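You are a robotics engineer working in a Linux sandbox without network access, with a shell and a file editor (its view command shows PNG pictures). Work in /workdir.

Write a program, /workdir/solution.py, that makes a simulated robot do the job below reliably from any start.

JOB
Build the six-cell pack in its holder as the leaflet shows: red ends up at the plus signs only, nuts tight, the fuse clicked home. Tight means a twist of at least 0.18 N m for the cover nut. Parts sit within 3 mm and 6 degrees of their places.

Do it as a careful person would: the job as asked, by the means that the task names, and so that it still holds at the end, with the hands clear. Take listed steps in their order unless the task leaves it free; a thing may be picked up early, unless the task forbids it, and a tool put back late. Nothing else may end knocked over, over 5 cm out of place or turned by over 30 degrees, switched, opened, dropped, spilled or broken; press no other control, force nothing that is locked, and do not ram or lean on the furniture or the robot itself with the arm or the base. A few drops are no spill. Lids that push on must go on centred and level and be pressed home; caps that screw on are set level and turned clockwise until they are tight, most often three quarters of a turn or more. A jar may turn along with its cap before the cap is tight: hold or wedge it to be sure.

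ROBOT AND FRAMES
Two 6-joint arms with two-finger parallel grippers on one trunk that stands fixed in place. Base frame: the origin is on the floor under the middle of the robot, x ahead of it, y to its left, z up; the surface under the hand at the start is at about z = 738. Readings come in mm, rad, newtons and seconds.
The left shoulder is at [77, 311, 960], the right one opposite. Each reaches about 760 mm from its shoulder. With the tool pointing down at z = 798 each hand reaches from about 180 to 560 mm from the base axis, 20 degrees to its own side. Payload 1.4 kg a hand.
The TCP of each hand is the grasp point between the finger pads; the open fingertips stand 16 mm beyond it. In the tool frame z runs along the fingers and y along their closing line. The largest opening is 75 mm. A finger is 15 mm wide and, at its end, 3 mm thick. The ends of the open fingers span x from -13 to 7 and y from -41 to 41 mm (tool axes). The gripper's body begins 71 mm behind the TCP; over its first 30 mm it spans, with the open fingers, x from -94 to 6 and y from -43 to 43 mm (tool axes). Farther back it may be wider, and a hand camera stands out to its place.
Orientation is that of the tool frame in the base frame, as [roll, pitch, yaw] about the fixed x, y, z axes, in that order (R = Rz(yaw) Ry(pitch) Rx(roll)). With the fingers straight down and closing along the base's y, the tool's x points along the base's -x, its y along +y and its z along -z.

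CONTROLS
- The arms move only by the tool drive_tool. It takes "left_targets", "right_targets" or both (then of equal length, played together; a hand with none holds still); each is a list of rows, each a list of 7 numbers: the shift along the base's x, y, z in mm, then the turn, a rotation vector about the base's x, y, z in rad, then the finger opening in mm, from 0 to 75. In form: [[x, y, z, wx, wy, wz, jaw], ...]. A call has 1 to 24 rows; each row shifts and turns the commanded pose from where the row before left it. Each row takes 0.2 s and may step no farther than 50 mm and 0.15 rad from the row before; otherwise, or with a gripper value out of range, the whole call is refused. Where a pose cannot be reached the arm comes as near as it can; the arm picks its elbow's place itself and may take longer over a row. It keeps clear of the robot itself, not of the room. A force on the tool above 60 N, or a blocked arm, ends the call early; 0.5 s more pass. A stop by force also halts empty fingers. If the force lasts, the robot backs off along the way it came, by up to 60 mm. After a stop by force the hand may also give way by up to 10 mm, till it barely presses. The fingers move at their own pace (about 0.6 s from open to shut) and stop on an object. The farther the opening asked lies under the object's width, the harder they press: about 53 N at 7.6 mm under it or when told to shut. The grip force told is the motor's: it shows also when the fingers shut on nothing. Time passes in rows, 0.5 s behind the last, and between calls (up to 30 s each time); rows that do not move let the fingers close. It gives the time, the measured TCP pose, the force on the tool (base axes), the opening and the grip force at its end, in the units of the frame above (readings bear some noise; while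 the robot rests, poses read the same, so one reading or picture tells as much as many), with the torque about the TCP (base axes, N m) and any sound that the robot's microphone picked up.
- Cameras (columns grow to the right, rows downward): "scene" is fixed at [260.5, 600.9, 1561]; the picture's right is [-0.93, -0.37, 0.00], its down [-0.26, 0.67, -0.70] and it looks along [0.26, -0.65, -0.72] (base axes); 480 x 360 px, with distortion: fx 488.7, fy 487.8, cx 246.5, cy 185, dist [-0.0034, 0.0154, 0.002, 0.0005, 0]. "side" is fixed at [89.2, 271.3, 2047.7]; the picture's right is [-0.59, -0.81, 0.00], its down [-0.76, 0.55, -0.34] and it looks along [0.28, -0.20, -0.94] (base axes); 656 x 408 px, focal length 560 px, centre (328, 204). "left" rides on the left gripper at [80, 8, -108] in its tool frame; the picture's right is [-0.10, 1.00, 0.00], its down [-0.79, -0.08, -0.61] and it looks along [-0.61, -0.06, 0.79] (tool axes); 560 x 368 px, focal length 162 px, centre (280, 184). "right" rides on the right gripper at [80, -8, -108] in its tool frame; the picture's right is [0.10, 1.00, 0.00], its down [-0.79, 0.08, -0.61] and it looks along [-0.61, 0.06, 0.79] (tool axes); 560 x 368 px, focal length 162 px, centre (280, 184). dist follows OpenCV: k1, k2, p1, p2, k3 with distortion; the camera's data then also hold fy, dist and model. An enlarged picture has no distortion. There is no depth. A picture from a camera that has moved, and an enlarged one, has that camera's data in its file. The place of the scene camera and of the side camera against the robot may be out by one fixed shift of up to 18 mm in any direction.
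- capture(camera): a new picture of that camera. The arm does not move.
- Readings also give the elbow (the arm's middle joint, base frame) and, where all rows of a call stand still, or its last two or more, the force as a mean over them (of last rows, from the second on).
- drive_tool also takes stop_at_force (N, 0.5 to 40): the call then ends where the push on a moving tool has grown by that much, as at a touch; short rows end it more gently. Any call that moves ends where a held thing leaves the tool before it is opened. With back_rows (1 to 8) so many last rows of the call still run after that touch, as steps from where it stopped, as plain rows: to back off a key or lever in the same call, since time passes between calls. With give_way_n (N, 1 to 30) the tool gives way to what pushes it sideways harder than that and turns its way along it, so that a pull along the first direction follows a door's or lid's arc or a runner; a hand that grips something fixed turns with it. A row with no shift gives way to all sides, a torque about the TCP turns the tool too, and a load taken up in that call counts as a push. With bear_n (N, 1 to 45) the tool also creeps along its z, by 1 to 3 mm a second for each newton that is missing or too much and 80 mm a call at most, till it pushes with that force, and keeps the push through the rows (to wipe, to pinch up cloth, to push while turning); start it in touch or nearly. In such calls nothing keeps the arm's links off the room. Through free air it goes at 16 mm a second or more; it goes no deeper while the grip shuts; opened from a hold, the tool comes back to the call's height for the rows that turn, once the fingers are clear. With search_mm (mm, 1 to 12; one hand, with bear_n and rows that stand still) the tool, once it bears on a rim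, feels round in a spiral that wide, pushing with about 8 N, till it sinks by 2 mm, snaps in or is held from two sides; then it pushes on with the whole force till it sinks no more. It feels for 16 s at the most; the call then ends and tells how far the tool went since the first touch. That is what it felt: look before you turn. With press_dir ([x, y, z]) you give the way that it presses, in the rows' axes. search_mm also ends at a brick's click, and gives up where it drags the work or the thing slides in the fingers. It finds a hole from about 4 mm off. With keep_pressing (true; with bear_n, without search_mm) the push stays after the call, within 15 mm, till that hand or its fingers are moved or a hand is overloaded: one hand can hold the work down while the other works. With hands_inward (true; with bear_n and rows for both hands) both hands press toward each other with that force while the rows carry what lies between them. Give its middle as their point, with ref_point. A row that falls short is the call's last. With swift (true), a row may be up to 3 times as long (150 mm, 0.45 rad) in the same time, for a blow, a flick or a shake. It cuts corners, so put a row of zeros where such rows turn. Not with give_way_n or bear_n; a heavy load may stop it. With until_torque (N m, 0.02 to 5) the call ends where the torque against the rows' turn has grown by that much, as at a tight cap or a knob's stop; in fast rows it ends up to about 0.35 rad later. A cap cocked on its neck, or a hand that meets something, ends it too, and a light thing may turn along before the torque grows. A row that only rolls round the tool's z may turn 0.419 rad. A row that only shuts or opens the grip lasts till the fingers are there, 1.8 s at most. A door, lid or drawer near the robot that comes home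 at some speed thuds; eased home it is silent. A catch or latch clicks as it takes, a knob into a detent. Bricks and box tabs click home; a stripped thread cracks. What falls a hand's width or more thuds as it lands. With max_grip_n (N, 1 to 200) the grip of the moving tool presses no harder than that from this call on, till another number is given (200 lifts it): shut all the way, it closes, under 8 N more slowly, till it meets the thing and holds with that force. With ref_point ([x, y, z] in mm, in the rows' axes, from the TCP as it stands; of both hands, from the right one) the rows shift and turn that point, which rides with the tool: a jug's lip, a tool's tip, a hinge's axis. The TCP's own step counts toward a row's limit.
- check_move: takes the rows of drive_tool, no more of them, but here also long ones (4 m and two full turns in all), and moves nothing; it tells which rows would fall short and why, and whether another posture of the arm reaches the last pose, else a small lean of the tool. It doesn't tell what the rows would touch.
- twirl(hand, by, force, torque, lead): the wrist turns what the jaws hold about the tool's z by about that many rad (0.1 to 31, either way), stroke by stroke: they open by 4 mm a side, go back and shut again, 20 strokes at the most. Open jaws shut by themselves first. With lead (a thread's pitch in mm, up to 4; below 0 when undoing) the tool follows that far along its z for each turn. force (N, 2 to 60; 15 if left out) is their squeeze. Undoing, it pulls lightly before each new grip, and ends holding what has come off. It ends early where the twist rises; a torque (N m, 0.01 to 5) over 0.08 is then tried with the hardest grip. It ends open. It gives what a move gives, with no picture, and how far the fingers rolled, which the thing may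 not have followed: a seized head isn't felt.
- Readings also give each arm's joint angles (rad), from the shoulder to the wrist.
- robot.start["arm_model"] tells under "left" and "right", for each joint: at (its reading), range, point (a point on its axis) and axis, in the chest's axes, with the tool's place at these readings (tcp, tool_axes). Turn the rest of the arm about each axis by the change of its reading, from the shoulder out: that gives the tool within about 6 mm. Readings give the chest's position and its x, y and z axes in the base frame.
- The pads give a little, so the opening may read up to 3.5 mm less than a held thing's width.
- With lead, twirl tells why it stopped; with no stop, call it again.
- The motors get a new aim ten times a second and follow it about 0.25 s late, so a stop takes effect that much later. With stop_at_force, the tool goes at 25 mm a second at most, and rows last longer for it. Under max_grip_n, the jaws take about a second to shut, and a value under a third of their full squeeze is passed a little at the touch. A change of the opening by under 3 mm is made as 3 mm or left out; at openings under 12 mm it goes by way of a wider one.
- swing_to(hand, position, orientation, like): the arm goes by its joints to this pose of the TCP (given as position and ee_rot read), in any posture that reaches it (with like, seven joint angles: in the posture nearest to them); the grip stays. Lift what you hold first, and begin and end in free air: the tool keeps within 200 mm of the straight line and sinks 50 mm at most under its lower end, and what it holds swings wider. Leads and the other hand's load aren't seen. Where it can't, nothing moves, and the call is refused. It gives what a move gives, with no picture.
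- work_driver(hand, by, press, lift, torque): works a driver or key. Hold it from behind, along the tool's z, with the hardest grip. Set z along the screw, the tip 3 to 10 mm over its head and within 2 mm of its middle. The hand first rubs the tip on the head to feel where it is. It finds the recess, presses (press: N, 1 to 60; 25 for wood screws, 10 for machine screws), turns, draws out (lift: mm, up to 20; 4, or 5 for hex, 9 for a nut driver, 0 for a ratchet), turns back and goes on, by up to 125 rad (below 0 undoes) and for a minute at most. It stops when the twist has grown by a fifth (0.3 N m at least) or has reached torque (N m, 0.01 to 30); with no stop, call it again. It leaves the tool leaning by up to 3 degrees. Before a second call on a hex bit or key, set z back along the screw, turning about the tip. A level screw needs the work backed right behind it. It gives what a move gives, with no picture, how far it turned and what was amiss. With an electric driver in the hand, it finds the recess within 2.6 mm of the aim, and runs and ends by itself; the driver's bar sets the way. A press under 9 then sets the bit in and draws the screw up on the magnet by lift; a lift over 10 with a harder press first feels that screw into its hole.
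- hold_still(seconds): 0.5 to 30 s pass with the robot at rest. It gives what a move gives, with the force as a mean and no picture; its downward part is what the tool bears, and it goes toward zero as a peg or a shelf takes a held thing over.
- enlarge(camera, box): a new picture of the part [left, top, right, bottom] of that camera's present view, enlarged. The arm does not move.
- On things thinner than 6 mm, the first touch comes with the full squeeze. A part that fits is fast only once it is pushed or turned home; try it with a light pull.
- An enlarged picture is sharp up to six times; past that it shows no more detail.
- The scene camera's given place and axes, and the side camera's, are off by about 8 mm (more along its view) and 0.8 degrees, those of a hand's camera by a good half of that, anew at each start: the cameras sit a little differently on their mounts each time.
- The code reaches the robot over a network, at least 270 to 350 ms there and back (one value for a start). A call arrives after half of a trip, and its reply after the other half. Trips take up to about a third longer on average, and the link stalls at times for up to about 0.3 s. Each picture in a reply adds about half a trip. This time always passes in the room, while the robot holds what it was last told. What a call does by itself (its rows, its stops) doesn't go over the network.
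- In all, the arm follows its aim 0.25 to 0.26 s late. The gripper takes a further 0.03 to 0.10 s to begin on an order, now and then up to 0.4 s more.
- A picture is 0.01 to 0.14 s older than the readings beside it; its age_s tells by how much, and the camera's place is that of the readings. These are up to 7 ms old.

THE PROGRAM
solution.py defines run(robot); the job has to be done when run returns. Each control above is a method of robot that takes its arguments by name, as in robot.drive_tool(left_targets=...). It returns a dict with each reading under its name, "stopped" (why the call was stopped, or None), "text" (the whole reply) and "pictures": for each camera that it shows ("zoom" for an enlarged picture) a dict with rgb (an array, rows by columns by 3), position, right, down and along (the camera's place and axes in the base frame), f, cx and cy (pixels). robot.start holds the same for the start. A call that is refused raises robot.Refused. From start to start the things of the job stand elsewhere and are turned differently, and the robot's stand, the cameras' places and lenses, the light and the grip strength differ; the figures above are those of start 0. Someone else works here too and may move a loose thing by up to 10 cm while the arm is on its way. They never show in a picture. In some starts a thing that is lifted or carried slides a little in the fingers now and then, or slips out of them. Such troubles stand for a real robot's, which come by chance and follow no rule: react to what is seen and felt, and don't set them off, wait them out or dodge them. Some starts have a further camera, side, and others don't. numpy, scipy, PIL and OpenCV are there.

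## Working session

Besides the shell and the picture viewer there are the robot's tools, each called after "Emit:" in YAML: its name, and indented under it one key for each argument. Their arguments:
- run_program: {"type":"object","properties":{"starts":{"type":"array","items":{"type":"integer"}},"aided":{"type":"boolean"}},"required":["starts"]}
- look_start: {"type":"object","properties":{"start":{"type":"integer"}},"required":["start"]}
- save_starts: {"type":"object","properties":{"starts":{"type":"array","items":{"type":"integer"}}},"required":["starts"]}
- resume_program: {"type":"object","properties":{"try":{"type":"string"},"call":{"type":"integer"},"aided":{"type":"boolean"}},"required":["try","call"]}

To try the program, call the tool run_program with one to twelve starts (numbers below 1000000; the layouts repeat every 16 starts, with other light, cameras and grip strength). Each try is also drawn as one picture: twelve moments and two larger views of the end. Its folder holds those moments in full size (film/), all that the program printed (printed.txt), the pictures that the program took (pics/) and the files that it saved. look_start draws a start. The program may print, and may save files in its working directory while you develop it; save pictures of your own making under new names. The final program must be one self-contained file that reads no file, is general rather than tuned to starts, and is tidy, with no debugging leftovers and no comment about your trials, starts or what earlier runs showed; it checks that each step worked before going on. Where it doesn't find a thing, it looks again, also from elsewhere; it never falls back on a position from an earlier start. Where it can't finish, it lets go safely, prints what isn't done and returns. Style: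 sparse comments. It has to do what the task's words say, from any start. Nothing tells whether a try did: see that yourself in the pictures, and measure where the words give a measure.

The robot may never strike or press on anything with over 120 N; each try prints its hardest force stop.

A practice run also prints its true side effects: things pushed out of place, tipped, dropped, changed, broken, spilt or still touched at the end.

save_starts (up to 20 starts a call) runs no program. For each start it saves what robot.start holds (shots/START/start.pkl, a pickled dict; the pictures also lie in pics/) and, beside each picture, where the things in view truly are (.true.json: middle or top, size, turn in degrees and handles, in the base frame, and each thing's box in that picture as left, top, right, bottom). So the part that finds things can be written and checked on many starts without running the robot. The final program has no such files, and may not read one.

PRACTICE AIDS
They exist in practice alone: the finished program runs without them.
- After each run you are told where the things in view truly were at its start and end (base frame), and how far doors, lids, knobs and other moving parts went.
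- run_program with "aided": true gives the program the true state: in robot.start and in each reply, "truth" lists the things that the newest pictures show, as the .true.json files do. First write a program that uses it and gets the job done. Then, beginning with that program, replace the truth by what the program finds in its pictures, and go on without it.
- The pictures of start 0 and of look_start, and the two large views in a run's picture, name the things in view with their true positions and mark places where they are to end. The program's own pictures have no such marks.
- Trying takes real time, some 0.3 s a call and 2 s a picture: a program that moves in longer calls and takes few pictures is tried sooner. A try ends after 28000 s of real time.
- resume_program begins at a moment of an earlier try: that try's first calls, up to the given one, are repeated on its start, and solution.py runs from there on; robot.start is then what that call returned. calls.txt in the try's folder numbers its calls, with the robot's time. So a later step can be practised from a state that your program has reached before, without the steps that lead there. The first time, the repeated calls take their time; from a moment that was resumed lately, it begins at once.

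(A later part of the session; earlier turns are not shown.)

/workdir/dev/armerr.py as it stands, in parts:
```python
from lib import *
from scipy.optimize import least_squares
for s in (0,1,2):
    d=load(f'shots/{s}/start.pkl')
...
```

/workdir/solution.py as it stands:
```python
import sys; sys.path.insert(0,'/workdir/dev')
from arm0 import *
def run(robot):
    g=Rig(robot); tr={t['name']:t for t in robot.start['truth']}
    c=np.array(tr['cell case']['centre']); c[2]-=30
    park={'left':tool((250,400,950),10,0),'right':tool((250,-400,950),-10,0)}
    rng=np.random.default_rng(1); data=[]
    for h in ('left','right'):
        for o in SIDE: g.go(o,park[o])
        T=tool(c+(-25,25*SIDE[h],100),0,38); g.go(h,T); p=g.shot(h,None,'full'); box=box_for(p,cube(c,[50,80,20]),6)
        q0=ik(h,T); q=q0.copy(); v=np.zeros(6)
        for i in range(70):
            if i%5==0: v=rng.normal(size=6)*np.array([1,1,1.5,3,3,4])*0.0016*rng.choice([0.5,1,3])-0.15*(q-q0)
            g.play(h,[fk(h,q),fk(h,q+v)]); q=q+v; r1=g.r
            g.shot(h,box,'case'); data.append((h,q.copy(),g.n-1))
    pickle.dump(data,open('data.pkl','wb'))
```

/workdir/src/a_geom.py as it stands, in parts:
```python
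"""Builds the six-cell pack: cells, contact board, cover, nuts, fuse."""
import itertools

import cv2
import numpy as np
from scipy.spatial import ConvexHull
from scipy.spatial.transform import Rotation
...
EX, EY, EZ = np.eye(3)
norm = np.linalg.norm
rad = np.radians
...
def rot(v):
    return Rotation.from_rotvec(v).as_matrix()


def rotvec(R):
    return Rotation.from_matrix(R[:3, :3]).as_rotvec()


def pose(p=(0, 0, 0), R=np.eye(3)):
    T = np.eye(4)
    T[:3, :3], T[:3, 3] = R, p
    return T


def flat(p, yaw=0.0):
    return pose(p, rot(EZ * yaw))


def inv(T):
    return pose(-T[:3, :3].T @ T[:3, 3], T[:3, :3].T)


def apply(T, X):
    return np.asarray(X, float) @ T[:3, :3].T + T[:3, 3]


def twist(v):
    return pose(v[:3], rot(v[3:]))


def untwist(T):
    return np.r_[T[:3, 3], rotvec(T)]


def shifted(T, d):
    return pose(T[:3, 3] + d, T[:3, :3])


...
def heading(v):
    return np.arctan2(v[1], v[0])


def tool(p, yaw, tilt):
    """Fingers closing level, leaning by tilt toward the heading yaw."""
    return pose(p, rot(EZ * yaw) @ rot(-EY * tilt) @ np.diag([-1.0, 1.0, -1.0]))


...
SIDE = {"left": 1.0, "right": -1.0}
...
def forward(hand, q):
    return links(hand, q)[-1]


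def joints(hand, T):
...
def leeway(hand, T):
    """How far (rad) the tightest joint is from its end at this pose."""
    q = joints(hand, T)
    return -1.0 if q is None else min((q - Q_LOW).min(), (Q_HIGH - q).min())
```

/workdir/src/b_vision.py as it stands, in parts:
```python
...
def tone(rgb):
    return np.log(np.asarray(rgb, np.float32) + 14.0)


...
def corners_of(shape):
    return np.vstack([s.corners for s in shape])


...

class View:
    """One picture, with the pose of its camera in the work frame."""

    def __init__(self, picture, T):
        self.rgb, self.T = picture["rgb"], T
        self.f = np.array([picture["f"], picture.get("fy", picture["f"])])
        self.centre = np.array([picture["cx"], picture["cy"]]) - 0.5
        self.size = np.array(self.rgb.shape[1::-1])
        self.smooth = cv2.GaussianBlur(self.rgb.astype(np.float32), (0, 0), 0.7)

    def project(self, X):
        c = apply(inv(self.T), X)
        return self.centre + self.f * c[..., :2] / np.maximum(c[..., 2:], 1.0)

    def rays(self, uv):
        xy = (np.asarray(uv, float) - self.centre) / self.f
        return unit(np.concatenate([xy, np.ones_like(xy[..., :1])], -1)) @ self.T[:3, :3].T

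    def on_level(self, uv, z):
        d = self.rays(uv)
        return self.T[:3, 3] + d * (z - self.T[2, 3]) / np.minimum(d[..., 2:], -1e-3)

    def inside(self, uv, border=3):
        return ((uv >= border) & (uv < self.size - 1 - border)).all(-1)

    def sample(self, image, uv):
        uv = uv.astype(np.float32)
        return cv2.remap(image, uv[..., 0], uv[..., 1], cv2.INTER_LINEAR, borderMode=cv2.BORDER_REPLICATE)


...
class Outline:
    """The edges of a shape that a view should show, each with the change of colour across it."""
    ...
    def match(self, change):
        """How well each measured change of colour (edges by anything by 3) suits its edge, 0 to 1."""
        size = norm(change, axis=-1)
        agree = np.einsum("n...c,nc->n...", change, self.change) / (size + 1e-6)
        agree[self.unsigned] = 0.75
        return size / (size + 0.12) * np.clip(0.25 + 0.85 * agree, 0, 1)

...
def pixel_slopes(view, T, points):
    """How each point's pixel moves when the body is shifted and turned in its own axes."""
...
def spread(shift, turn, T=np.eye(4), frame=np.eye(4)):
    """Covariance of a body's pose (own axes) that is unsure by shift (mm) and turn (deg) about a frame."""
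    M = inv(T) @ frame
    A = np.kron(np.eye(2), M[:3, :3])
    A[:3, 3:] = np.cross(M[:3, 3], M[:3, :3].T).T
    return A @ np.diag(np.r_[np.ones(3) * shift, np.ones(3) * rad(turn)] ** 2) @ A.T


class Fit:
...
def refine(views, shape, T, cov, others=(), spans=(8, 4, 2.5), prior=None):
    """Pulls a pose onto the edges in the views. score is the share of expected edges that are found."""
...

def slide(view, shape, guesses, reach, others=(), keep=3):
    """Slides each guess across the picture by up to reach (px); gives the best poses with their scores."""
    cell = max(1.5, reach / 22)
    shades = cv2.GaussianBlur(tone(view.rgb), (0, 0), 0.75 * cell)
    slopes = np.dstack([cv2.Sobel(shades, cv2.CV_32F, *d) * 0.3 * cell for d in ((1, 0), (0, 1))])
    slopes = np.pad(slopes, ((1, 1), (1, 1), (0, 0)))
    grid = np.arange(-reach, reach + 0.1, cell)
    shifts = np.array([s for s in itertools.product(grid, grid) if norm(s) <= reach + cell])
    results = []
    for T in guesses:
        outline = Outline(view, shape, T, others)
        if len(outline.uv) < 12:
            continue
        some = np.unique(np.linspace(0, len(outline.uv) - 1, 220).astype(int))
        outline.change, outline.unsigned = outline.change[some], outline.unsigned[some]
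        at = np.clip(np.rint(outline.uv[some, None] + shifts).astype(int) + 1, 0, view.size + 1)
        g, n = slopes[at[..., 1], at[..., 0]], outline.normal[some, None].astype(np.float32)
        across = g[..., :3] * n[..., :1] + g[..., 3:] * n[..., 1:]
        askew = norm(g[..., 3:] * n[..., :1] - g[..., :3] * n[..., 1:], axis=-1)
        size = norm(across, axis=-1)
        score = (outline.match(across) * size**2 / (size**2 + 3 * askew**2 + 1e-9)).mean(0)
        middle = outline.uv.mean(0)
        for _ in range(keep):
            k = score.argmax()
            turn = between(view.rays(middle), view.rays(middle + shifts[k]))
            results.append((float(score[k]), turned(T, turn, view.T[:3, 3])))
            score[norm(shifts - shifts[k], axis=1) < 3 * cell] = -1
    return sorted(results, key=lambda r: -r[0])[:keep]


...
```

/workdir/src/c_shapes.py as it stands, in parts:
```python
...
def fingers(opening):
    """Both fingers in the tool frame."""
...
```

View /workdir/out/a.png

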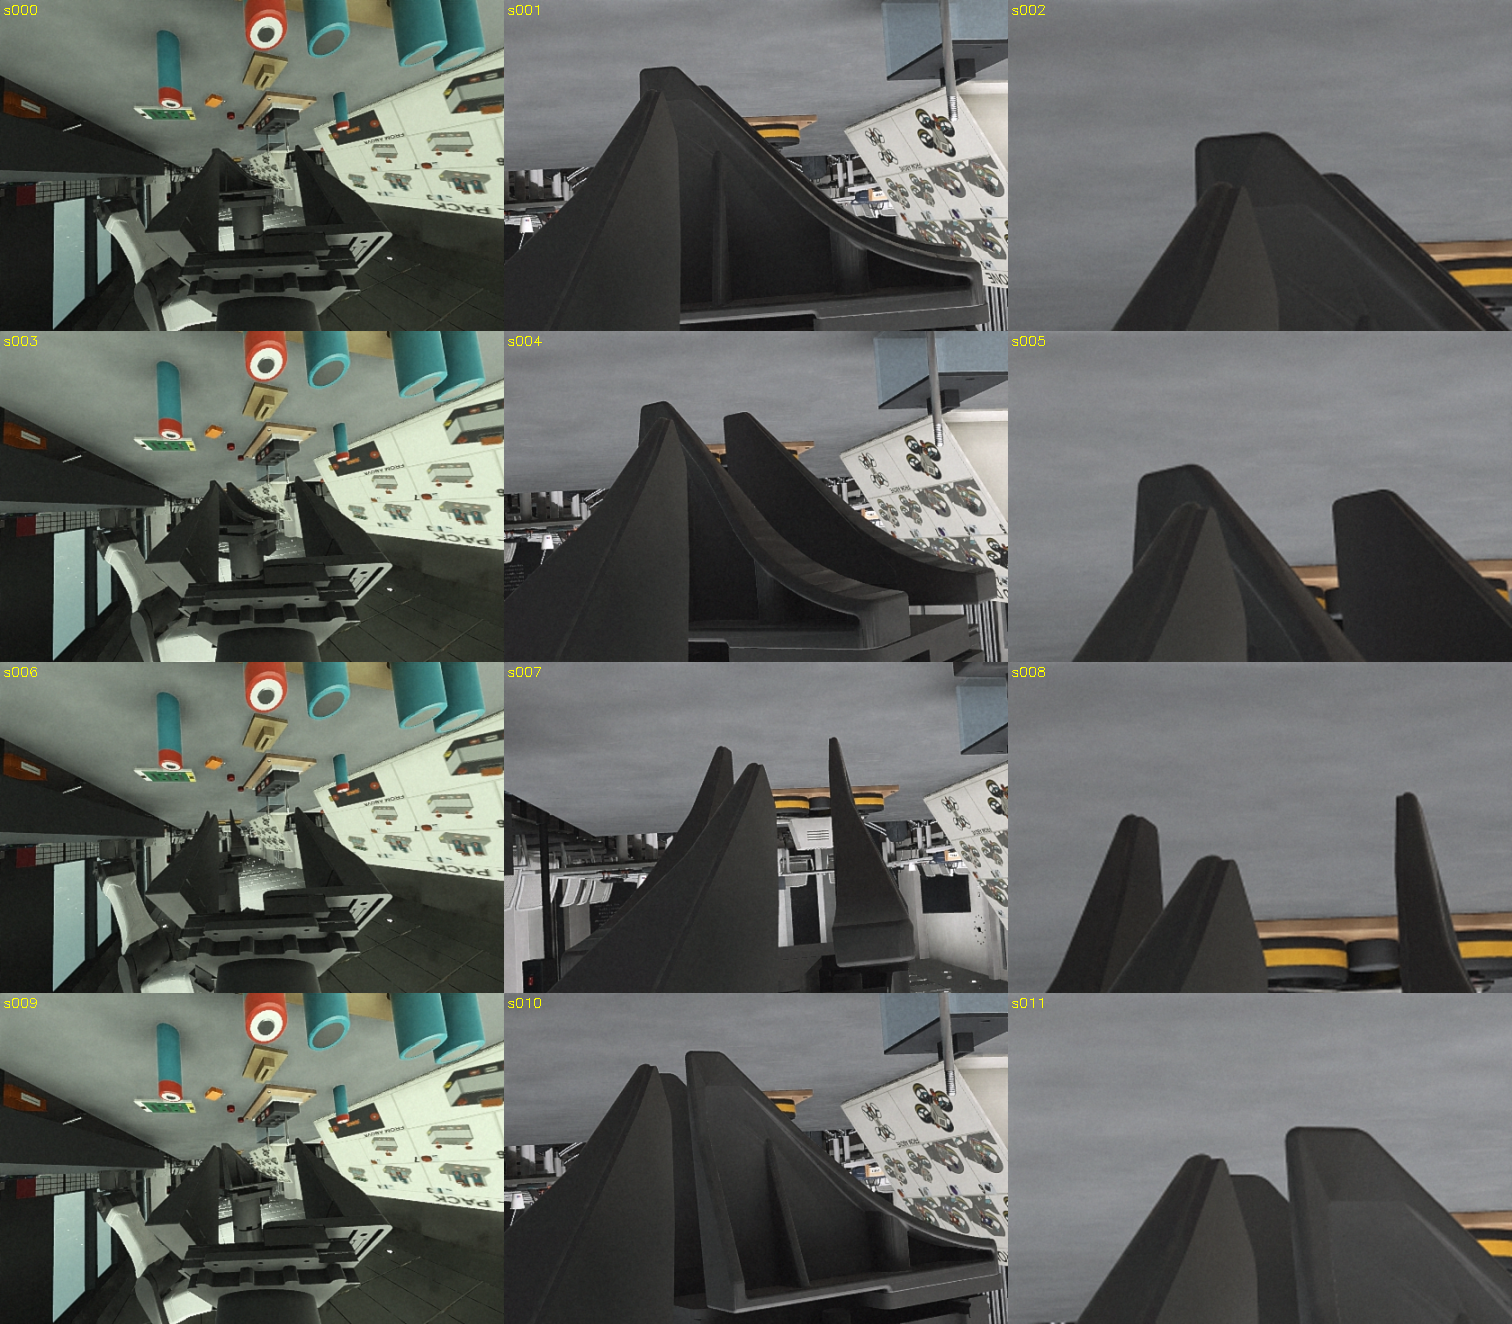

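```bash
cd /workdir; python - <<'E'
import re
s=open('src/b_vision.py').read()
old=s[s.index('class View:'):s.index('    def project(self, X):')]
new='''def camera_pose(picture):
    U, _, V = np.linalg.svd(np.c_[picture["right"], picture["down"], picture["along"]])
    return pose(picture["position"], U @ V)


class View:
    """One picture, with the true pose of its camera."""

    def __init__(self, picture, T):
        self.rgb, self.T = picture["rgb"], T
        self.f = np.array([picture["f"], picture.get("fy", picture["f"])])
        self.centre = np.array([picture["cx"], picture["cy"]]) - 0.5
        self.size = np.array(self.rgb.shape[1::-1])

    @functools.cached_property
    def smooth(self):
        return cv2.GaussianBlur(self.rgb.astype(np.float32), (0, 0), 0.7)

'''
s=s.replace(old,new)
old=s[s.index('def slide('):]
new='''def nudged(view, T, point, shift, cov):
    """The likeliest pose that moves the pixel of one of the body's points by shift."""
    goal = view.project(apply(T, point)) + shift
    for _ in range(3):
        J = pixel_slopes(view, T, point[None])[0]
        T = T @ twist(cov @ J.T @ np.linalg.solve(J @ cov @ J.T + np.eye(2), goal - view.project(apply(T, point))))
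    return T


def slide(view, shape, guesses, cov, reach, others=(), keep=3):
    """Slides each guess across the picture by up to reach (px); gives the best (pose, guess) pairs."""
    cell = max(1.5, reach / 22)
    shades = cv2.GaussianBlur(tone(view.rgb), (0, 0), 0.75 * cell)
    slopes = np.dstack([cv2.Sobel(shades, cv2.CV_32F, *d) * 0.3 * cell for d in ((1, 0), (0, 1))])
    slopes = np.pad(slopes, ((1, 1), (1, 1), (0, 0)))
    grid = np.arange(-reach, reach + 0.1, cell)
    shifts = np.array([s for s in itertools.product(grid, grid) if norm(s) <= reach + cell])
    results = []
    for T in guesses:
        outline = Outline(view, shape, T, others)
        if len(outline.uv) < 12:
            continue
        some = np.unique(np.linspace(0, len(outline.uv) - 1, 220).astype(int))
        outline.change, outline.unsigned = outline.change[some], outline.unsigned[some]
        at = np.clip(np.rint(outline.uv[some, None] + shifts).astype(int) + 1, 0, view.size + 1)
        g, n = slopes[at[..., 1], at[..., 0]], outline.normal[some, None].astype(np.float32)
        across = g[..., :3] * n[..., :1] + g[..., 3:] * n[..., 1:]
        askew = norm(g[..., 3:] * n[..., :1] - g[..., :3] * n[..., 1:], axis=-1)
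        size = norm(across, axis=-1)
        score = (outline.match(across) * size**2 / (size**2 + 3 * askew**2 + 1e-9)).mean(0)
        for _ in range(keep):
            k = score.argmax()
            results.append((score[k], T, outline.points.mean(0), shifts[k]))
            score[norm(shifts - shifts[k], axis=1) < 3 * cell] = -1
    results.sort(key=lambda r: -r[0])
    return [(nudged(view, T, middle, shift, cov), T) for _, T, middle, shift in results[:keep]]


def locate(view, shape, guesses, cov, slack, others=(), keep=3):
    """The best fit among the guesses, which may be off by slack (mm)."""
    reach = slack * view.f[0] / max(40.0, apply(inv(view.T), guesses[0][:3, 3])[2])
    spans = (max(6.0, reach / 6), 5, 2.5)
    fits = [refine([view], shape, T, cov, others, spans, guess)
            for T, guess in slide(view, shape, guesses, cov, reach, others, keep)]
    return max(fits, key=lambda f: f.score * np.sqrt(f.count), default=Fit(guesses[0]))
'''
s=s.replace(old,new)
open('src/b_vision.py','w').write(s)
s=open('src/a_geom.py').read()
s=s.replace('import itertools\n','import functools\nimport itertools\n').replace('from scipy.spatial import ConvexHull','from scipy.optimize import least_squares\nfrom scipy.spatial import ConvexHull')
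open('src/a_geom.py','w').write(s)
E
cat > src/d_arm.py <<'E'


# ------------------------------------------------------------------ one arm

class Setback(Exception):
    """A step did not come off."""


def glide(A, B, step):
    """Poses along the straight way from A to B, at most step (mm) apart."""
    shift, turn = B[:3, 3] - A[:3, 3], rotvec(B @ inv(A))
    n = int(max(norm(shift), 280 * norm(turn)) / step) + 1
    return [pose(A[:3, 3] + t * shift, rot(t * turn) @ A[:3, :3]) for t in np.arange(1, n + 1) / n]


def sweep(hand, A, B, step):
    """The same with the joints turning evenly, easing in and out."""
    qa, qb = joints(hand, A), joints(hand, B)
    for n in itertools.count(1):
        path = [forward(hand, qa + (qb - qa) * (1 - np.cos(t)) / 2) for t in np.linspace(0, np.pi, n + 1)]
        if all(len(glide(a, b, step)) == 1 for a, b in itertools.pairwise(path)):
            return path[1:]


class Arm:
    """Works in true poses: the offsets of the joints and of the camera's mount are learnt from pictures."""

    def __init__(self, robot, hand):
        self.robot, self.hand, self.reply = robot, hand, robot.start
        self.lens = robot.start["pictures"][hand]
        self.errors, self.jaw = np.zeros(12), 75.0
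        self.goal = self.T
        self.mount = inv(self.T) @ camera_pose(self.lens)

    def read(self, name):
        return np.array(self.reply[f"{self.hand}_{name}"], float)

    @property
    def T(self):
        q = joints(self.hand, pose(self.read("position"), Rotation.from_euler("xyz", self.read("ee_rot")).as_matrix()))
        return forward(self.hand, q + self.errors[:6])

    @property
    def eye(self):
        """The camera in the tool frame."""
        return self.mount @ twist(self.errors[6:])

    @property
    def width(self):
        return float(self.read("width"))

    def play(self, path, jaws=None, **options):
        """Drives through the poses, the jaws through their openings. False if the call was stopped."""
        angles = [joints(self.hand, T) for T in [self.goal, *path]]
        if any(q is None for q in angles):
            raise Setback("out of reach")
        aims = [forward(self.hand, q - self.errors[:6]) for q in angles]
        rows = [[*(b[:3, 3] - a[:3, 3]), *rotvec(b @ inv(a)), jaw]
                for (a, b), jaw in zip(itertools.pairwise(aims), jaws or itertools.repeat(self.jaw))]
        for i in range(0, len(rows), 24):
            self.reply = self.robot.drive_tool(**{f"{self.hand}_targets": np.array(rows[i:i + 24]).tolist()}, **options)
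            self.jaw = rows[i:i + 24][-1][6]
            if self.reply["stopped"] or "bear_n" in options:
                self.goal = self.T
                return not self.reply["stopped"]
        self.goal = path[-1]
        return True

    def move(self, T, step=20, **options):
        return self.play(glide(self.goal, T, step), **options)

    def shift(self, d, step=20, **options):
        return self.move(shifted(self.goal, d), step, **options)

    def trim(self, T=None, within=1.5, tries=3):
        """Takes up what the soft joints leave between the tool and its goal."""
        T = self.goal if T is None else T
        for _ in range(tries):
            miss = untwist(inv(T) @ self.T)
            if max(norm(miss[:3]), 100 * norm(miss[3:])) < within:
                break
            self.goal = self.T
            self.move(T)

    def grip(self, jaw, force=200):
        self.play([self.goal], [float(np.clip(jaw, 0, 75))], max_grip_n=force)

    def look(self, points, pad=3):
        """An enlarged picture that holds these points, as far as the camera can see them."""
        whole = View(self.lens, self.T @ self.eye)
        uv = np.clip(whole.project(points), 0, whole.size)
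        size = whole.size * np.clip(((np.ptp(uv, axis=0) + 2 * pad) / whole.size).max(), 1 / 6, 1)
        corner = np.clip((uv.min(0) + uv.max(0) - size) / 2, 0, whole.size - size)
        return self.zoom(np.r_[corner, corner + size])

    def zoom(self, frame):
        picture = self.robot.enlarge(camera=self.hand, box=np.rint(frame).astype(int).tolist())["pictures"]["zoom"]
        q = joints(self.hand, camera_pose(picture) @ inv(self.mount))
        view = View(picture, forward(self.hand, q + self.errors[:6]) @ self.eye)
        view.q, view.tool = q, view.T @ inv(self.eye)
        return view


class Calibration:
    """Solves for both arms' errors and the holder's pose from sightings of the holder and the fingers."""
    SIGMA = np.r_[[0.04] * 6, [4.0] * 3, [0.01] * 3]

    def __init__(self, arms):
        self.arms, self.sightings, self.holder = arms, [], None

    def add(self, arm, view, fit, on_hand=False):
        slack = spread(0.4, 0.5) if on_hand else spread(0.7, 0.1, fit.T, view.tool)
        cov = 9 * np.linalg.inv(fit.info + 1e-6 * np.eye(6)) + slack
        self.sightings.append((arm, None if on_hand else view.q, inv(fit.T) @ view.T,
                               np.linalg.inv(np.linalg.cholesky(cov))))
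        if self.holder is None and not on_hand:
            self.holder = flat(fit.T[:3, 3], heading(fit.T[:3, 0]))
        start = np.r_[np.zeros(4), *(a.errors for a in self.arms)]
        best = least_squares(self.misfit, start, x_scale="jac", loss="soft_l1", f_scale=2.5, max_nfev=12).x
        for a, errors in zip(self.arms, best[4:].reshape(-1, 12)):
            a.errors = errors
            a.goal = a.T
        if self.holder is not None:
            self.holder = self.holder @ flat(best[:3], best[3])

    def misfit(self, v):
        errors = dict(zip(self.arms, v[4:].reshape(-1, 12)))
        rest = [v[:4] / (100, 100, 100, 1), *(e / self.SIGMA for e in errors.values())]
        for arm, q, camera, whiten in self.sightings:
            eye = arm.mount @ twist(errors[arm][6:])
            if q is not None:
                eye = inv(self.holder @ flat(v[:3], v[3])) @ forward(arm.hand, q + errors[arm][:6]) @ eye
            rest.append(whiten @ untwist(camera @ inv(eye)))
        return np.concatenate(rest)
E
cat > dev/build.py <<'E'
"""build.py [main.py] : dev build (logging + optional replacement run); build.py final : the plain program"""
import glob,sys
text=''.join(open(f).read() for f in sorted(glob.glob('/workdir/src/[a-y]_*.py')))
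if sys.argv[1:]!=['final']:
    for f in sys.argv[1:]: text+='\n\n'+open(f).read()
    text+='\n\n'+open('/workdir/dev/spy.py').read()
open('/workdir/solution.py','w').write(text)
compile(text,'solution.py','exec'); print(len(text.split('\n')),'lines')
E
cat > dev/spy.py <<'E'
import pickle as _pk, time as _tm, sys as _sys, os as _os, traceback as _tb, builtins as _bi
np.set_printoptions(precision=2, suppress=True, linewidth=220)
_log=None; _n=[0,0]
def say(*a):
    print(*[round(float(x),2) if isinstance(x,(float,np.floating)) else x for x in a],file=_log,flush=True)
def print(*a,**k):
    if 'file' not in k: _bi.print('>>',*a,file=_log,flush=True)
    _bi.print(*a,**k)
def _who(depth=2,n=3):
    f=_sys._getframe(depth); out=[]
    while f and len(out)<n:
        if f.f_code.co_name not in('play','move','shift','zoom','look','<lambda>','_play','_locate','_zoom','<listcomp>','<genexpr>'): out.append(f.f_code.co_name)
        f=f.f_back
    return '<'.join(out)
def show(T): return f"{np.round(T[:3,3],1)} {np.round(np.degrees(Rotation.from_matrix(T[:3,:3]).as_euler('xyz')),1)}"
def showtool(T): return f"{np.round(T[:3,3],1)} y{np.degrees(heading(np.cross(T[:3,1],EZ))):.0f} t{np.degrees(np.arctan2(-T[2,0],-T[2,2])):.0f}"
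class _Robot:
    def __init__(s,r): s._r=r; s.start=r.start; s.Refused=r.Refused
    def __getattr__(s,name):
        f=getattr(s._r,name)
        def call(**k):
            _n[1]+=1; return f(**k)
        return call
_play0=Arm.play
def _play(self,path,jaws=None,**o):
    ok=_play0(self,path,jaws,**o); r=self.reply
    notes=[l for l in r['text'].split('\n') if l and not l.startswith(('time:','left_','right_','chest'))]
    say(f"#{_n[1]} {self.hand[0]} {_who()} n{len(path)} {showtool(path[-1])} miss{np.round(self.T[:3,3]-path[-1][:3,3],1)} F{np.round(self.read('contact_force'))} w{self.width}/{self.read('grip_force'):.0f}",o or '',*notes)
    return ok
Arm.play=_play
_zoom0=Arm.zoom
def _zoom(self,frame):
    v=_zoom0(self,frame); v.n=_n[1]
    _os.makedirs('v',exist_ok=True)
    cv2.imwrite(f'v/{v.n:04d}.png',v.rgb[:,:,::-1])
    _pk.dump(dict(f=v.f[0],cx=v.centre[0]+.5,cy=v.centre[1]+.5,T=v.T,tool=v.tool,q=v.q,hand=self.hand,width=self.width,who=_who()),open(f'v/{v.n:04d}.pkl','wb'))
    return v
Arm.zoom=_zoom
def _name(shape):
    return next((k for k,x in globals().items() if x is shape),f'shape{len(shape)}')
_locate0=locate
def _locate(view,shape,guesses,cov,slack,others=(),keep=3):
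    t=_tm.process_time(); f=_locate0(view,shape,guesses,cov,slack,others,keep); t=_tm.process_time()-t
    n=getattr(view,'n',0)
    say(f"  @{n} {_who(n=2)} {_name(shape)} s{f.score:.2f} n{f.count} {show(f.T)} moved{np.round(f.T[:3,3]-guesses[0][:3,3],1)} {t:.1f}s")
    if n:
        with open(f'v/{n:04d}.fits','ab') as o: _pk.dump(dict(shape=_name(shape),T=f.T,guesses=guesses,cov=cov,slack=slack,others=[(_name(s),T,g) for s,T,g in others],score=f.score),o)
    return f
locate=_locate
_run0=run
def run(robot):
    global _log
    _log=open('log.txt','w'); t=_tm.time()
    try: _run0(_Robot(robot))
    except Exception:
        _tb.print_exc(file=_log); _bi.print(_tb.format_exc()[-600:])
    say('calls',_n[1],'real',_tm.time()-t,'cpu',_tm.process_time())
E
mkdir -p exp; cat > exp/common.py <<'E'
def truth(robot,name):
    return [t for t in robot.start['truth'] if t['name']==name and t['centre'][1]<600]
PARK={h:tool((250,400*s,950),rad(10*s),0) for h,s in SIDE.items()}
def travel(arm,T): 
    arm.play(sweep(arm.hand,arm.goal,T,38))
def own(arm,view): return [(fingers(arm.width),view.tool,2)]
def setup(robot,hands=('left','right')):
    arms=[Arm(robot,h) for h in SIDE]; cal=Calibration(arms); A={a.hand:a for a in arms}
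    for a in arms: travel(a,PARK[a.hand])
    c=truth(robot,'cell case')[0]; H=flat(np.r_[c['centre'][:2],c['foot_top_z'][0]],rad(c['yaw']))@flat((-4.5,0,0))
    shape=HOLDER+CASE
    for a in arms:
        if a.hand not in hands: continue
        s=SIDE[a.hand]; travel(a,tool((300,350*s,950),0,0)); a.grip(30)
        v=a.look(apply(a.T,[(0,-25,25),(0,25,25),(10,0,-25),(-30,0,-10)])); f=locate(v,fingers(a.width),[v.tool],spread(4,0.6,v.tool,v.T),12); cal.add(a,v,f,True); a.grip(75)
        az=heading(H[:3,3]-(60,300*s,0))
        for k,(d,yaw,tilt) in enumerate([((-90,40*s,190),0,20),((-30,0,150),35,40),((-30,0,150),-35,40),((-130,0,150),-50*s,5),((0,0,170),0,55),((-150,80*s,130),20*s,10)]):
            T=tool(H[:3,3]+d,az+rad(yaw),rad(tilt))
            if leeway(a.hand,T)<0.15: say('skip',k); continue
            travel(a,T); v=a.look(apply(H,corners_of(shape)),10)
            f=locate(v,shape,[H],spread(8,2,H,v.T)+spread(5,1),25,own(a,v))
            if f.score>0.6: cal.add(a,v,f); H=cal.holder
            say('   err',np.degrees(a.errors[:6]),a.errors[6:9],np.degrees(a.errors[9:]),show(H))
        travel(a,PARK[a.hand])
    say('resid',cal.misfit(np.r_[np.zeros(4),*(a.errors for a in arms)])[28:].reshape(-1,6))
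    _pk.dump(([a.errors for a in arms],[a.mount for a in arms],H),open('cal.pkl','wb'))
    return A,H
E
cat > exp/e1.py <<'E'
def run(robot):
    A,H=setup(robot); a=A['right']; z0=H[2,3]-PLATE; shape=HOLDER+CASE; rng=np.random.default_rng(0)
    T0=tool(H[:3,3]+(0,0,135),rad(10),rad(35)); travel(a,T0); a.trim(); out=[]
    for mode in range(3):
        for i in range(8):
            d=np.r_[rng.uniform(-1.5,1.5,2),0]; T=shifted(T0,d); q=joints(a.hand,T)
            dq=joints(a.hand,shifted(T,EZ*10))-q
            if mode==0: path=[shifted(T,EZ*8),shifted(T,EZ*4),T]
            if mode==1: e=dq*0.6+0.008*np.where(dq<-1e-5,-1,1); path=[forward(a.hand,q+e*k) for k in(1,1,0.6,0.3,0)]
            if mode==2: path=[forward(a.hand,q+0.012*k) for k in(1,1,-.7,-.7,.5,.5,-.35,-.35,.2,.2,-.1,0)]
            a.play(path); v=a.look(apply(H,corners_of(shape))); f=refine([v],shape,H,spread(3,1),own(a,v))
            tt=H@inv(f.T)@v.tool
            out.append(np.r_[v.tool[:3,3]-T[:3,3],tt[:3,3]-T[:3,3],np.degrees(rotvec(tt@inv(T)))])
        o=np.array(out[-8:]); say('MODE',mode,'\n',o,'\n sd',o.std(0))
    # stiffness on the table
    a.grip(0); P=tool((430,-300,z0+45),0,rad(25)); travel(a,shifted(P,EZ*100)); a.move(P); a.trim()
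    a.shift(-EZ*20,5)
    for i in range(10): a.shift(-EZ*2.5)
    for i in range(5): a.shift(EZ*5)
    a.move(P); a.trim(); say('touch')
    a.shift(-EZ*40,3,stop_at_force=8); a.shift(EZ*0); say('z',a.T[2,3]-z0)
    a.play([a.goal]*6,bear_n=15,press_dir=[0,0,-1]); say('z',a.T[2,3]-z0); a.shift(EZ*0)
    a.play([a.goal]*6,bear_n=35,press_dir=[0,0,-1]); say('z',a.T[2,3]-z0); a.shift(EZ*0)
    a.shift(EZ*10); a.shift(EZ*30)
    a.play([a.goal]*6,bear_n=3,press_dir=[0,0,-1]); say('z',a.T[2,3]-z0); a.shift(EZ*0)
    a.shift(EZ*100)
E
python dev/build.py exp/common.py exp/e1.py
```

```text
718 lines
```

Emit:
run_program:
  starts: [0]
  aided: true

```text
start 0: the program ran to its end; ended at 191 s after 117 calls; force stops 0; side effects: none; picture: runs/008_start0/film.png
truly, at the start (base frame, mm): round cell middle [355.0, 91.0, 773.0], turned 73.0 degrees; round cell middle [462.0, 180.0, 779.0], turned 180.0 degrees; round cell middle [426.0, 180.0, 779.0], turned 180.0 degrees; round cell middle [534.0, 179.0, 779.0], turned 180.0 degrees; round cell middle [637.0, 9.0, 773.0], turned -22.0 degrees; round cell middle [570.0, 179.0, 779.0], turned 180.0 degrees; contact board middle [298.0, -80.0, 742.0], turned 0.0 degrees; pack cover middle [569.0, -236.0, 772.0], turned 86.0 degrees; cover nut middle [429.0, -84.0, 744.0], turned 43.0 degrees; cover nut middle [461.0, -161.0, 744.0], turned 156.0 degrees; plug-in fuse middle [398.0, -25.0, 743.0], turned -121.0 degrees; cell case middle [530.0, -80.0, 795.0], turned -97.0 degrees; fuse block middle [466.0, 58.0, 747.0], turned -97.0 degrees; cell block middle [480.0, 179.0, 751.0], turned 0.0 degrees
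truly, at the end (base frame, mm): round cell middle [355.0, 91.0, 773.0], turned 73.0 degrees; round cell middle [462.0, 180.0, 779.0], turned 180.0 degrees; round cell middle [426.0, 180.0, 779.0], turned 180.0 degrees; round cell middle [534.0, 179.0, 779.0], turned 180.0 degrees; round cell middle [637.0, 9.0, 773.0], turned -22.0 degrees; round cell middle [570.0, 179.0, 779.0], turned 180.0 degrees; contact board middle [298.0, -80.0, 742.0], turned 0.0 degrees; pack cover middle [569.0, -236.0, 772.0], turned 86.0 degrees; cover nut middle [429.0, -84.0, 744.0], turned 43.0 degrees; cover nut middle [461.0, -161.0, 744.0], turned 156.0 degrees; plug-in fuse middle [398.0, -25.0, 743.0], turned -121.0 degrees; cell case middle [530.0, -80.0, 795.0], turned -97.0 degrees; cell block middle [480.0, 179.0, 751.0], turned 0.0 degrees; fuse block middle [466.0, 58.0, 747.0], turned -97.0 degrees
```

```bash
cd /workdir; grep -v "^#.* \(setup\|travel\)" runs/008_start0/log.txt | awk '/MODE/{m++} !(/^#/ && m<3)' | cut -c1-260
```

```text
  @5 setup<run shape4 s0.91 n258 [296.4 355.  954.1] [-179.7   -0.1 -179.7] moved[-1.7  3.5  5.2] 0.2s
  @8 setup<run shape27 s0.93 n1283 [529.4 -86.9 752.3] [  0.3  -2.3 -96.1] moved[ -1.1 -11.4   5.3] 0.2s
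   err [ 0.06  0.5   0.5   0.52  1.53 -0.54] [-3.24 -1.3   5.21] [ 0.12 -0.04  0.2 ] [528.9 -73.5 743.2] [  0.    0.  -96.2]
  @10 setup<run shape27 s0.96 n1124 [528.5 -75.1 745. ] [  0.2  -0.4 -95.9] moved[-0.3 -1.6  1.8] 0.2s
   err [-0.01  0.99  0.22  0.73  1.19 -1.09] [-3.35 -2.04  5.09] [-0.21  0.    0.26] [527.7 -74.  740.8] [  0.    0.  -96.6]
  @12 setup<run shape27 s0.87 n834 [529.1 -74.3 740.4] [ -0.1  -0.4 -96.4] moved[ 1.4 -0.3 -0.4] 0.2s
   err [ 0.01  0.35  1.37  0.1   1.43 -0.97] [-3.12 -1.66  5.36] [-0.04 -0.13  0.22] [527.8 -72.6 740.8] [  0.    0.  -96.4]
skip 3
  @14 setup<run shape27 s0.88 n317 [527.4 -74.  740.9] [ -0.4  -0.3 -96.5] moved[-0.4 -1.4  0.1] 0.2s
   err [-0.    0.04  1.71  0.04  1.41 -1.21] [-2.95 -1.65  5.31] [-0.04 -0.22  0.18] [527.2 -72.2 741.9] [  0.    0.  -96.7]
  @16 setup<run shape27 s0.92 n1139 [524.3 -72.5 740.5] [ -0.3   0.1 -97. ] moved[-2.9 -0.2 -1.4] 0.2s
   err [ 0.    0.71  1.    0.14  1.55 -1.06] [-2.77 -1.7   5.16] [-0.14 -0.3   0.13] [528.4 -73.2 739.8] [  0.    0.  -96.6]
  @20 setup<run shape4 s0.88 n251 [ 299.7 -347.1  954.5] [179.6   0.3 179.9] moved[0.2 4.3 4.2] 0.1s
  @23 setup<run shape27 s0.91 n1247 [534.  -75.1 747. ] [  0.8  -1.2 -96.1] moved[ 5.6 -1.8  7.1] 0.2s
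   err [-0.18  0.61  0.38 -0.87 -1.33  0.22] [-3.83 -2.7   2.84] [ 0.15 -0.17 -0.05] [532.  -68.  741.1] [  0.   0. -96.]
  @25 setup<run shape27 s0.86 n874 [533.8 -69.5 741.9] [  0.3   0.2 -96.2] moved[ 1.8 -1.6  0.9] 0.2s
   err [ 0.1  -0.02  1.1  -0.89 -0.8   0.7 ] [-4.23 -2.93  2.92] [ 0.06 -0.01  0.12] [529.5 -69.7 742.1] [  0.    0.  -96.4]
  @27 setup<run shape27 s0.96 n1189 [529.7 -69.2 743.9] [  0.4   0.2 -96.4] moved[0.1 0.5 1.8] 0.2s
   err [-0.08  0.26  0.88 -0.78 -1.15  0.55] [-3.87 -2.97  2.99] [ 0.04 -0.13 -0.05] [529.8 -69.9 741.5] [  0.    0.  -96.3]
  @29 setup<run shape27 s0.88 n1230 [527.9 -67.4 740.3] [ -0.4   0.2 -96. ] moved[-1.8  2.4 -1.2] 0.2s
   err [-0.25 -0.68  2.12 -1.1  -1.09  0.84] [-3.54 -2.82  2.64] [ 0.13 -0.27 -0.13] [526.5 -73.4 742.4] [  0.    0.  -96.8]
  @31 setup<run shape27 s0.93 n364 [526.9 -74.7 743.1] [ -0.3   0.1 -97. ] moved[ 0.3 -1.4  0.8] 0.1s
   err [-0.22 -0.92  2.32 -1.04 -1.06  0.92] [-3.43 -2.9   2.54] [ 0.09 -0.31 -0.17] [525.7 -74.1 743.2] [  0.    0.  -96.9]
  @33 setup<run shape27 s0.92 n920 [524.1 -76.4 741.5] [ -0.2  -0.4 -97.1] moved[-1.5 -2.2 -1.7] 0.2s
   err [-0.15 -0.56  1.78 -0.89 -0.99  0.9 ] [-3.72 -2.92  2.22] [ 0.04 -0.14 -0.12] [526.7 -73.  743.2] [  0.    0.  -96.7]
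resid [[ 0.17  0.17  0.63 -0.75  0.37 -0.05]
 [-0.28  0.27  0.68  0.17 -0.08  1.17]
 [ 0.24 -0.17 -1.59 -0.58  0.26 -0.66]
 [ 0.44 -1.17  0.47  0.61  1.08 -1.09]
 [-1.08 -0.07 -0.39  0.85  0.74 -0.87]
 [-0.58  2.06  1.22 -0.3  -0.42  1.04]
 [-0.88 -0.46  0.71  0.26  0.37  0.14]
 [ 0.54  0.24  1.01  0.04  1.01 -0.63]
 [-0.06 -0.44  0.12  0.6  -0.57  0.79]
 [ 1.2  -0.18 -1.5  -0.73  0.04  0.72]
 [ 1.73  1.16  0.08  0.85 -0.25 -1.73]
 [-0.73 -0.91 -0.68  1.01 -1.56  1.29]
 [-2.11  0.81  1.42 -0.    0.59  0.15]]
MODE 0 
 [[ 1.51  1.77  3.28  1.27  0.89  2.14  0.02 -0.18  0.07]
 [ 0.43  1.4  -0.51  0.61  0.31 -1.68 -0.21  0.31  0.05]
 [ 1.82 -0.26  2.55  1.4  -0.28  1.21  0.02 -0.08  0.07]
 [ 0.85  1.62  0.65  1.06  0.21 -0.46 -0.02  0.03  0.07]
 [ 0.35  0.71  0.73  0.49 -0.15 -0.35 -0.1   0.19  0.07]
 [ 0.95  2.52  1.8   0.5   2.65  0.77  0.01 -0.07  0.08]
 [ 1.17  2.2   1.9   0.66  2.4   0.85  0.02 -0.1   0.08]
 [ 0.96  2.03  1.67  0.68  1.76  0.61 -0.03  0.    0.09]] 
 sd [0.47 0.84 1.11 0.33 1.08 1.1  0.08 0.15 0.01]
MODE 1 
 [[ 1.3   1.45  2.46  0.52  2.21  1.36  0.04 -0.08  0.4 ]
 [ 0.5   1.18  1.42 -0.06  1.49  0.01  0.04  0.1   0.23]
 [ 0.82  1.82  3.53  0.35  2.06  2.48  0.23 -0.26  0.1 ]
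 [ 0.03  0.41  1.69 -0.49  1.15  1.36  0.21 -0.15 -0.01]
 [ 0.    1.65  2.48 -0.62  2.14  1.51  0.2   0.09 -0.03]
 [ 0.15  1.88  1.63 -0.14  1.85  0.6   0.29 -0.01  0.1 ]
 [-0.41  2.2   0.   -0.93  2.25 -1.19  0.16  0.24  0.29]
 [ 0.97  2.7   3.37  0.13  3.58  2.56  0.38 -0.2   0.26]] 
 sd [0.54 0.64 1.07 0.47 0.67 1.17 0.11 0.16 0.14]
MODE 2 
 [[ 0.61  0.8  -1.48  0.54  0.48 -2.6   0.2   0.52  0.27]
 [ 1.28  1.71 -2.02  0.87  1.93 -3.28  0.32  0.29  0.23]
 [-0.18  1.56 -2.03 -0.05  0.74 -3.18 -0.    0.63  0.16]
 [ 0.55  2.1   0.29  0.3   1.76 -0.81  0.08  0.3   0.23]
 [ 1.15  1.29 -1.62  0.64  1.59 -2.79  0.11  0.41  0.41]
 [ 0.65  1.97  0.23  0.47  1.72 -1.22  0.22  0.39  0.11]
 [ 0.18  1.35 -1.52  0.27  0.77 -2.75  0.03  0.46  0.07]
 [ 1.11  2.09 -0.37  1.01  1.15 -1.53  0.11  0.45  0.22]] 
 sd [0.47 0.42 0.9  0.32 0.52 0.88 0.1  0.11 0.1 ]
#85 r grip<run<run n1 [525.9 -72.6 878.2] y10 t35 miss[1.6 2.  0.6] F[-0. -0. -1.] w0.0/37 {'max_grip_n': 200} right joints allow a turn about the tool's z of: [1.745, -2.269]
#87 r run<run<<module> n6 [ 430.  -300.   779.6] y0 t25 miss[2.3 2.8 2.3] F[ 1. -1.  0.] w0.0/37  right joints allow a turn about the tool's z of: [2.094, -2.094]
#88 r trim<run<run n1 [ 430.  -300.   779.6] y-0 t25 miss[ 0.1  0.7 -0.8] F[-0. -0.  1.] w0.0/37  right joints allow a turn about the tool's z of: [2.094, -2.094]
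#89 r run<run<<module> n5 [ 430.  -300.   759.6] y-0 t25 miss[-0.1 -1.3 -1.5] F[-0. -0.  2.] w0.0/37  right joints allow a turn about the tool's z of: [2.094, -2.094]
#90 r run<run<<module> n1 [ 430.  -300.   757.1] y-0 t25 miss[-0.2 -1.7 -2. ] F[1. 1. 1.] w0.0/37  right joints allow a turn about the tool's z of: [2.094, -2.094]
#91 r run<run<<module> n1 [ 430.  -300.   754.6] y-0 t25 miss[ 0.2 -1.5 -1.6] F[ 1.  1. -1.] w0.0/37  right joints allow a turn about the tool's z of: [2.094, -2.094]
#92 r run<run<<module> n1 [ 430.  -300.   752.1] y-0 t25 miss[ 0.5 -1.9  0.3] F[-0.  0.  4.] w0.0/37  right joints allow a turn about the tool's z of: [2.094, -2.094]
#93 r run<run<<module> n1 [ 430.  -300.   749.6] y-0 t25 miss[ 0.5 -1.8  2.6] F[-2.  1.  6.] w0.0/37  right joints allow a turn about the tool's z of: [2.094, -2.094]
#94 r run<run<<module> n1 [ 430.  -300.   747.1] y-0 t25 miss[ 0.5 -1.9  4.9] F[-2.  1.  7.] w0.0/37  right joints allow a turn about the tool's z of: [2.094, -2.094]
#95 r run<run<<module> n1 [ 430.  -300.   744.6] y-0 t25 miss[ 0.6 -1.4  7.3] F[-4.  0. 11.] w0.0/37  right joints allow a turn about the tool's z of: [2.094, -2.094]
#96 r run<run<<module> n1 [ 430.  -300.   742.1] y-0 t25 miss[ 0.6 -1.5  9.6] F[-5.  1. 12.] w0.0/38  right joints allow a turn about the tool's z of: [2.094, -2.094]
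#97 r run<run<<module> n1 [ 430.  -300.   739.6] y-0 t25 miss[ 0.6 -1.6 12. ] F[-6.  1. 13.] w0.0/36  right joints allow a turn about the tool's z of: [2.094, -2.094]
#98 r run<run<<module> n1 [ 430.  -300.   737.1] y-0 t25 miss[ 0.7 -1.6 13.9] F[-8.  0. 18.] w0.0/37  right joints allow a turn about the tool's z of: [2.094, -2.094]
#99 r run<run<<module> n1 [ 430.  -300.   734.6] y-0 t25 miss[ 0.7 -1.2 16.3] F[-7. -0. 18.] w0.0/37  right joints allow a turn about the tool's z of: [2.094, -2.094]
#100 r run<run<<module> n1 [ 430.  -300.   739.6] y-0 t25 miss[ 0.7 -1.1 11.8] F[-4.  0. 14.] w0.0/37  right joints allow a turn about the tool's z of: [2.094, -2.094]
#101 r run<run<<module> n1 [ 430.  -300.   744.6] y-0 t25 miss[ 0.3 -0.9  7.4] F[-4.  1. 10.] w0.0/36  right joints allow a turn about the tool's z of: [2.094, -2.094]
#102 r run<run<<module> n1 [ 430.  -300.   749.6] y-0 t25 miss[ 0.3 -0.8  2.8] F[-1. -0.  4.] w0.0/37  right joints allow a turn about the tool's z of: [2.094, -2.094]
#103 r run<run<<module> n1 [ 430.  -300.   754.6] y-0 t25 miss[ 0.6 -1.5 -2.1] F[-2.  0.  1.] w0.0/37  right joints allow a turn about the tool's z of: [2.094, -2.094]
#104 r run<run<<module> n1 [ 430.  -300.   759.6] y-0 t25 miss[-2.4 -0.3 -5.6] F[-2. -1.  0.] w0.0/37  right joints allow a turn about the tool's z of: [2.094, -2.094]
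#105 r run<run<<module> n2 [ 430.  -300.   779.6] y-0 t25 miss[-3.7 -0.7 -5.6] F[-0.  1. -1.] w0.0/37  right joints allow a turn about the tool's z of: [2.094, -2.094]
#106 r trim<run<run n1 [ 430.  -300.   779.6] y-0 t25 miss[ 0.2 -1.2  0.2] F[ 2.  0. -3.] w0.0/37  right joints allow a turn about the tool's z of: [2.094, -2.094]
touch
#107 r run<run<<module> n14 [ 430.  -300.   739.6] y-0 t25 miss[ 2.  -0.8 13. ] F[-1. -0.  1.] w0.0/37 {'stop_at_force': 8} right joints allow a turn about the tool's z of: [2.094, -2.094] stopped in row 14 (right hand): the force on the tool changed by as muc
#108 r run<run<<module> n1 [ 432.  -300.8  752.7] y-0 t25 miss[-0.1  0.  -0.1] F[-0. -0.  1.] w0.0/37  right joints allow a turn about the tool's z of: [2.094, -2.094]
z 17.95
#109 r run<run<<module> n6 [ 432.  -300.8  752.7] y-0 t25 miss[-0.2  0.3 -1.2] F[-7.  1. 15.] w0.0/37 {'bear_n': 15, 'press_dir': [0, 0, -1]} right joints allow a turn about the tool's z of: [2.094, -2.094]
z 16.87
#110 r run<run<<module> n1 [ 431.8 -300.5  751.5] y-0 t25 miss[0. 0. 0.] F[-6.  1. 15.] w0.0/37  right joints allow a turn about the tool's z of: [2.094, -2.094]
#111 r run<run<<module> n6 [ 431.8 -300.5  751.5] y-0 t25 miss[-1.5 -0.9 -4.3] F[-16.   0.  33.] w0.0/37 {'bear_n': 35, 'press_dir': [0, 0, -1]} right joints allow a turn about the tool's z of: [2.094, -2.094]
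z 12.57
#112 r run<run<<module> n1 [ 430.3 -301.4  747.2] y-0 t25 miss[0. 0. 0.] F[-16.   0.  34.] w0.0/37  right joints allow a turn about the tool's z of: [2.094, -2.094]
#113 r run<run<<module> n1 [ 430.3 -301.4  757.2] y-0 t25 miss[ 1.9  0.9 -6.7] F[-11.   0.  26.] w0.0/37  right joints allow a turn about the tool's z of: [2.094, -2.094]
#114 r run<run<<module> n2 [ 430.3 -301.4  787.2] y-0 t25 miss[  1.6   0.4 -34.3] F[ 4.  1. -2.] w0.0/37  right joints allow a turn about the tool's z of: [2.094, -2.094]
#115 r run<run<<module> n6 [ 430.3 -301.4  787.2] y-0 t25 miss[  4.7   0.1 -34.9] F[-2. -0.  6.] w0.0/37 {'bear_n': 3, 'press_dir': [0, 0, -1]} right joints allow a turn about the tool's z of: [2.094, -2.094]
z 17.66
#116 r run<run<<module> n1 [ 435.  -301.3  752.3] y-0 t26 miss[0. 0. 0.] F[-2.  0.  6.] w0.0/37  right joints allow a turn about the tool's z of: [2.094, -2.094]
#117 r run<run<<module> n6 [ 435.  -301.3  852.3] y-0 t26 miss[ -3.1   0.  -10.1] F[ 2.  0. -2.] w0.0/37  right joints allow a turn about the tool's z of: [2.094, -2.094]
calls 117 real 129.49 cpu 6.27
```

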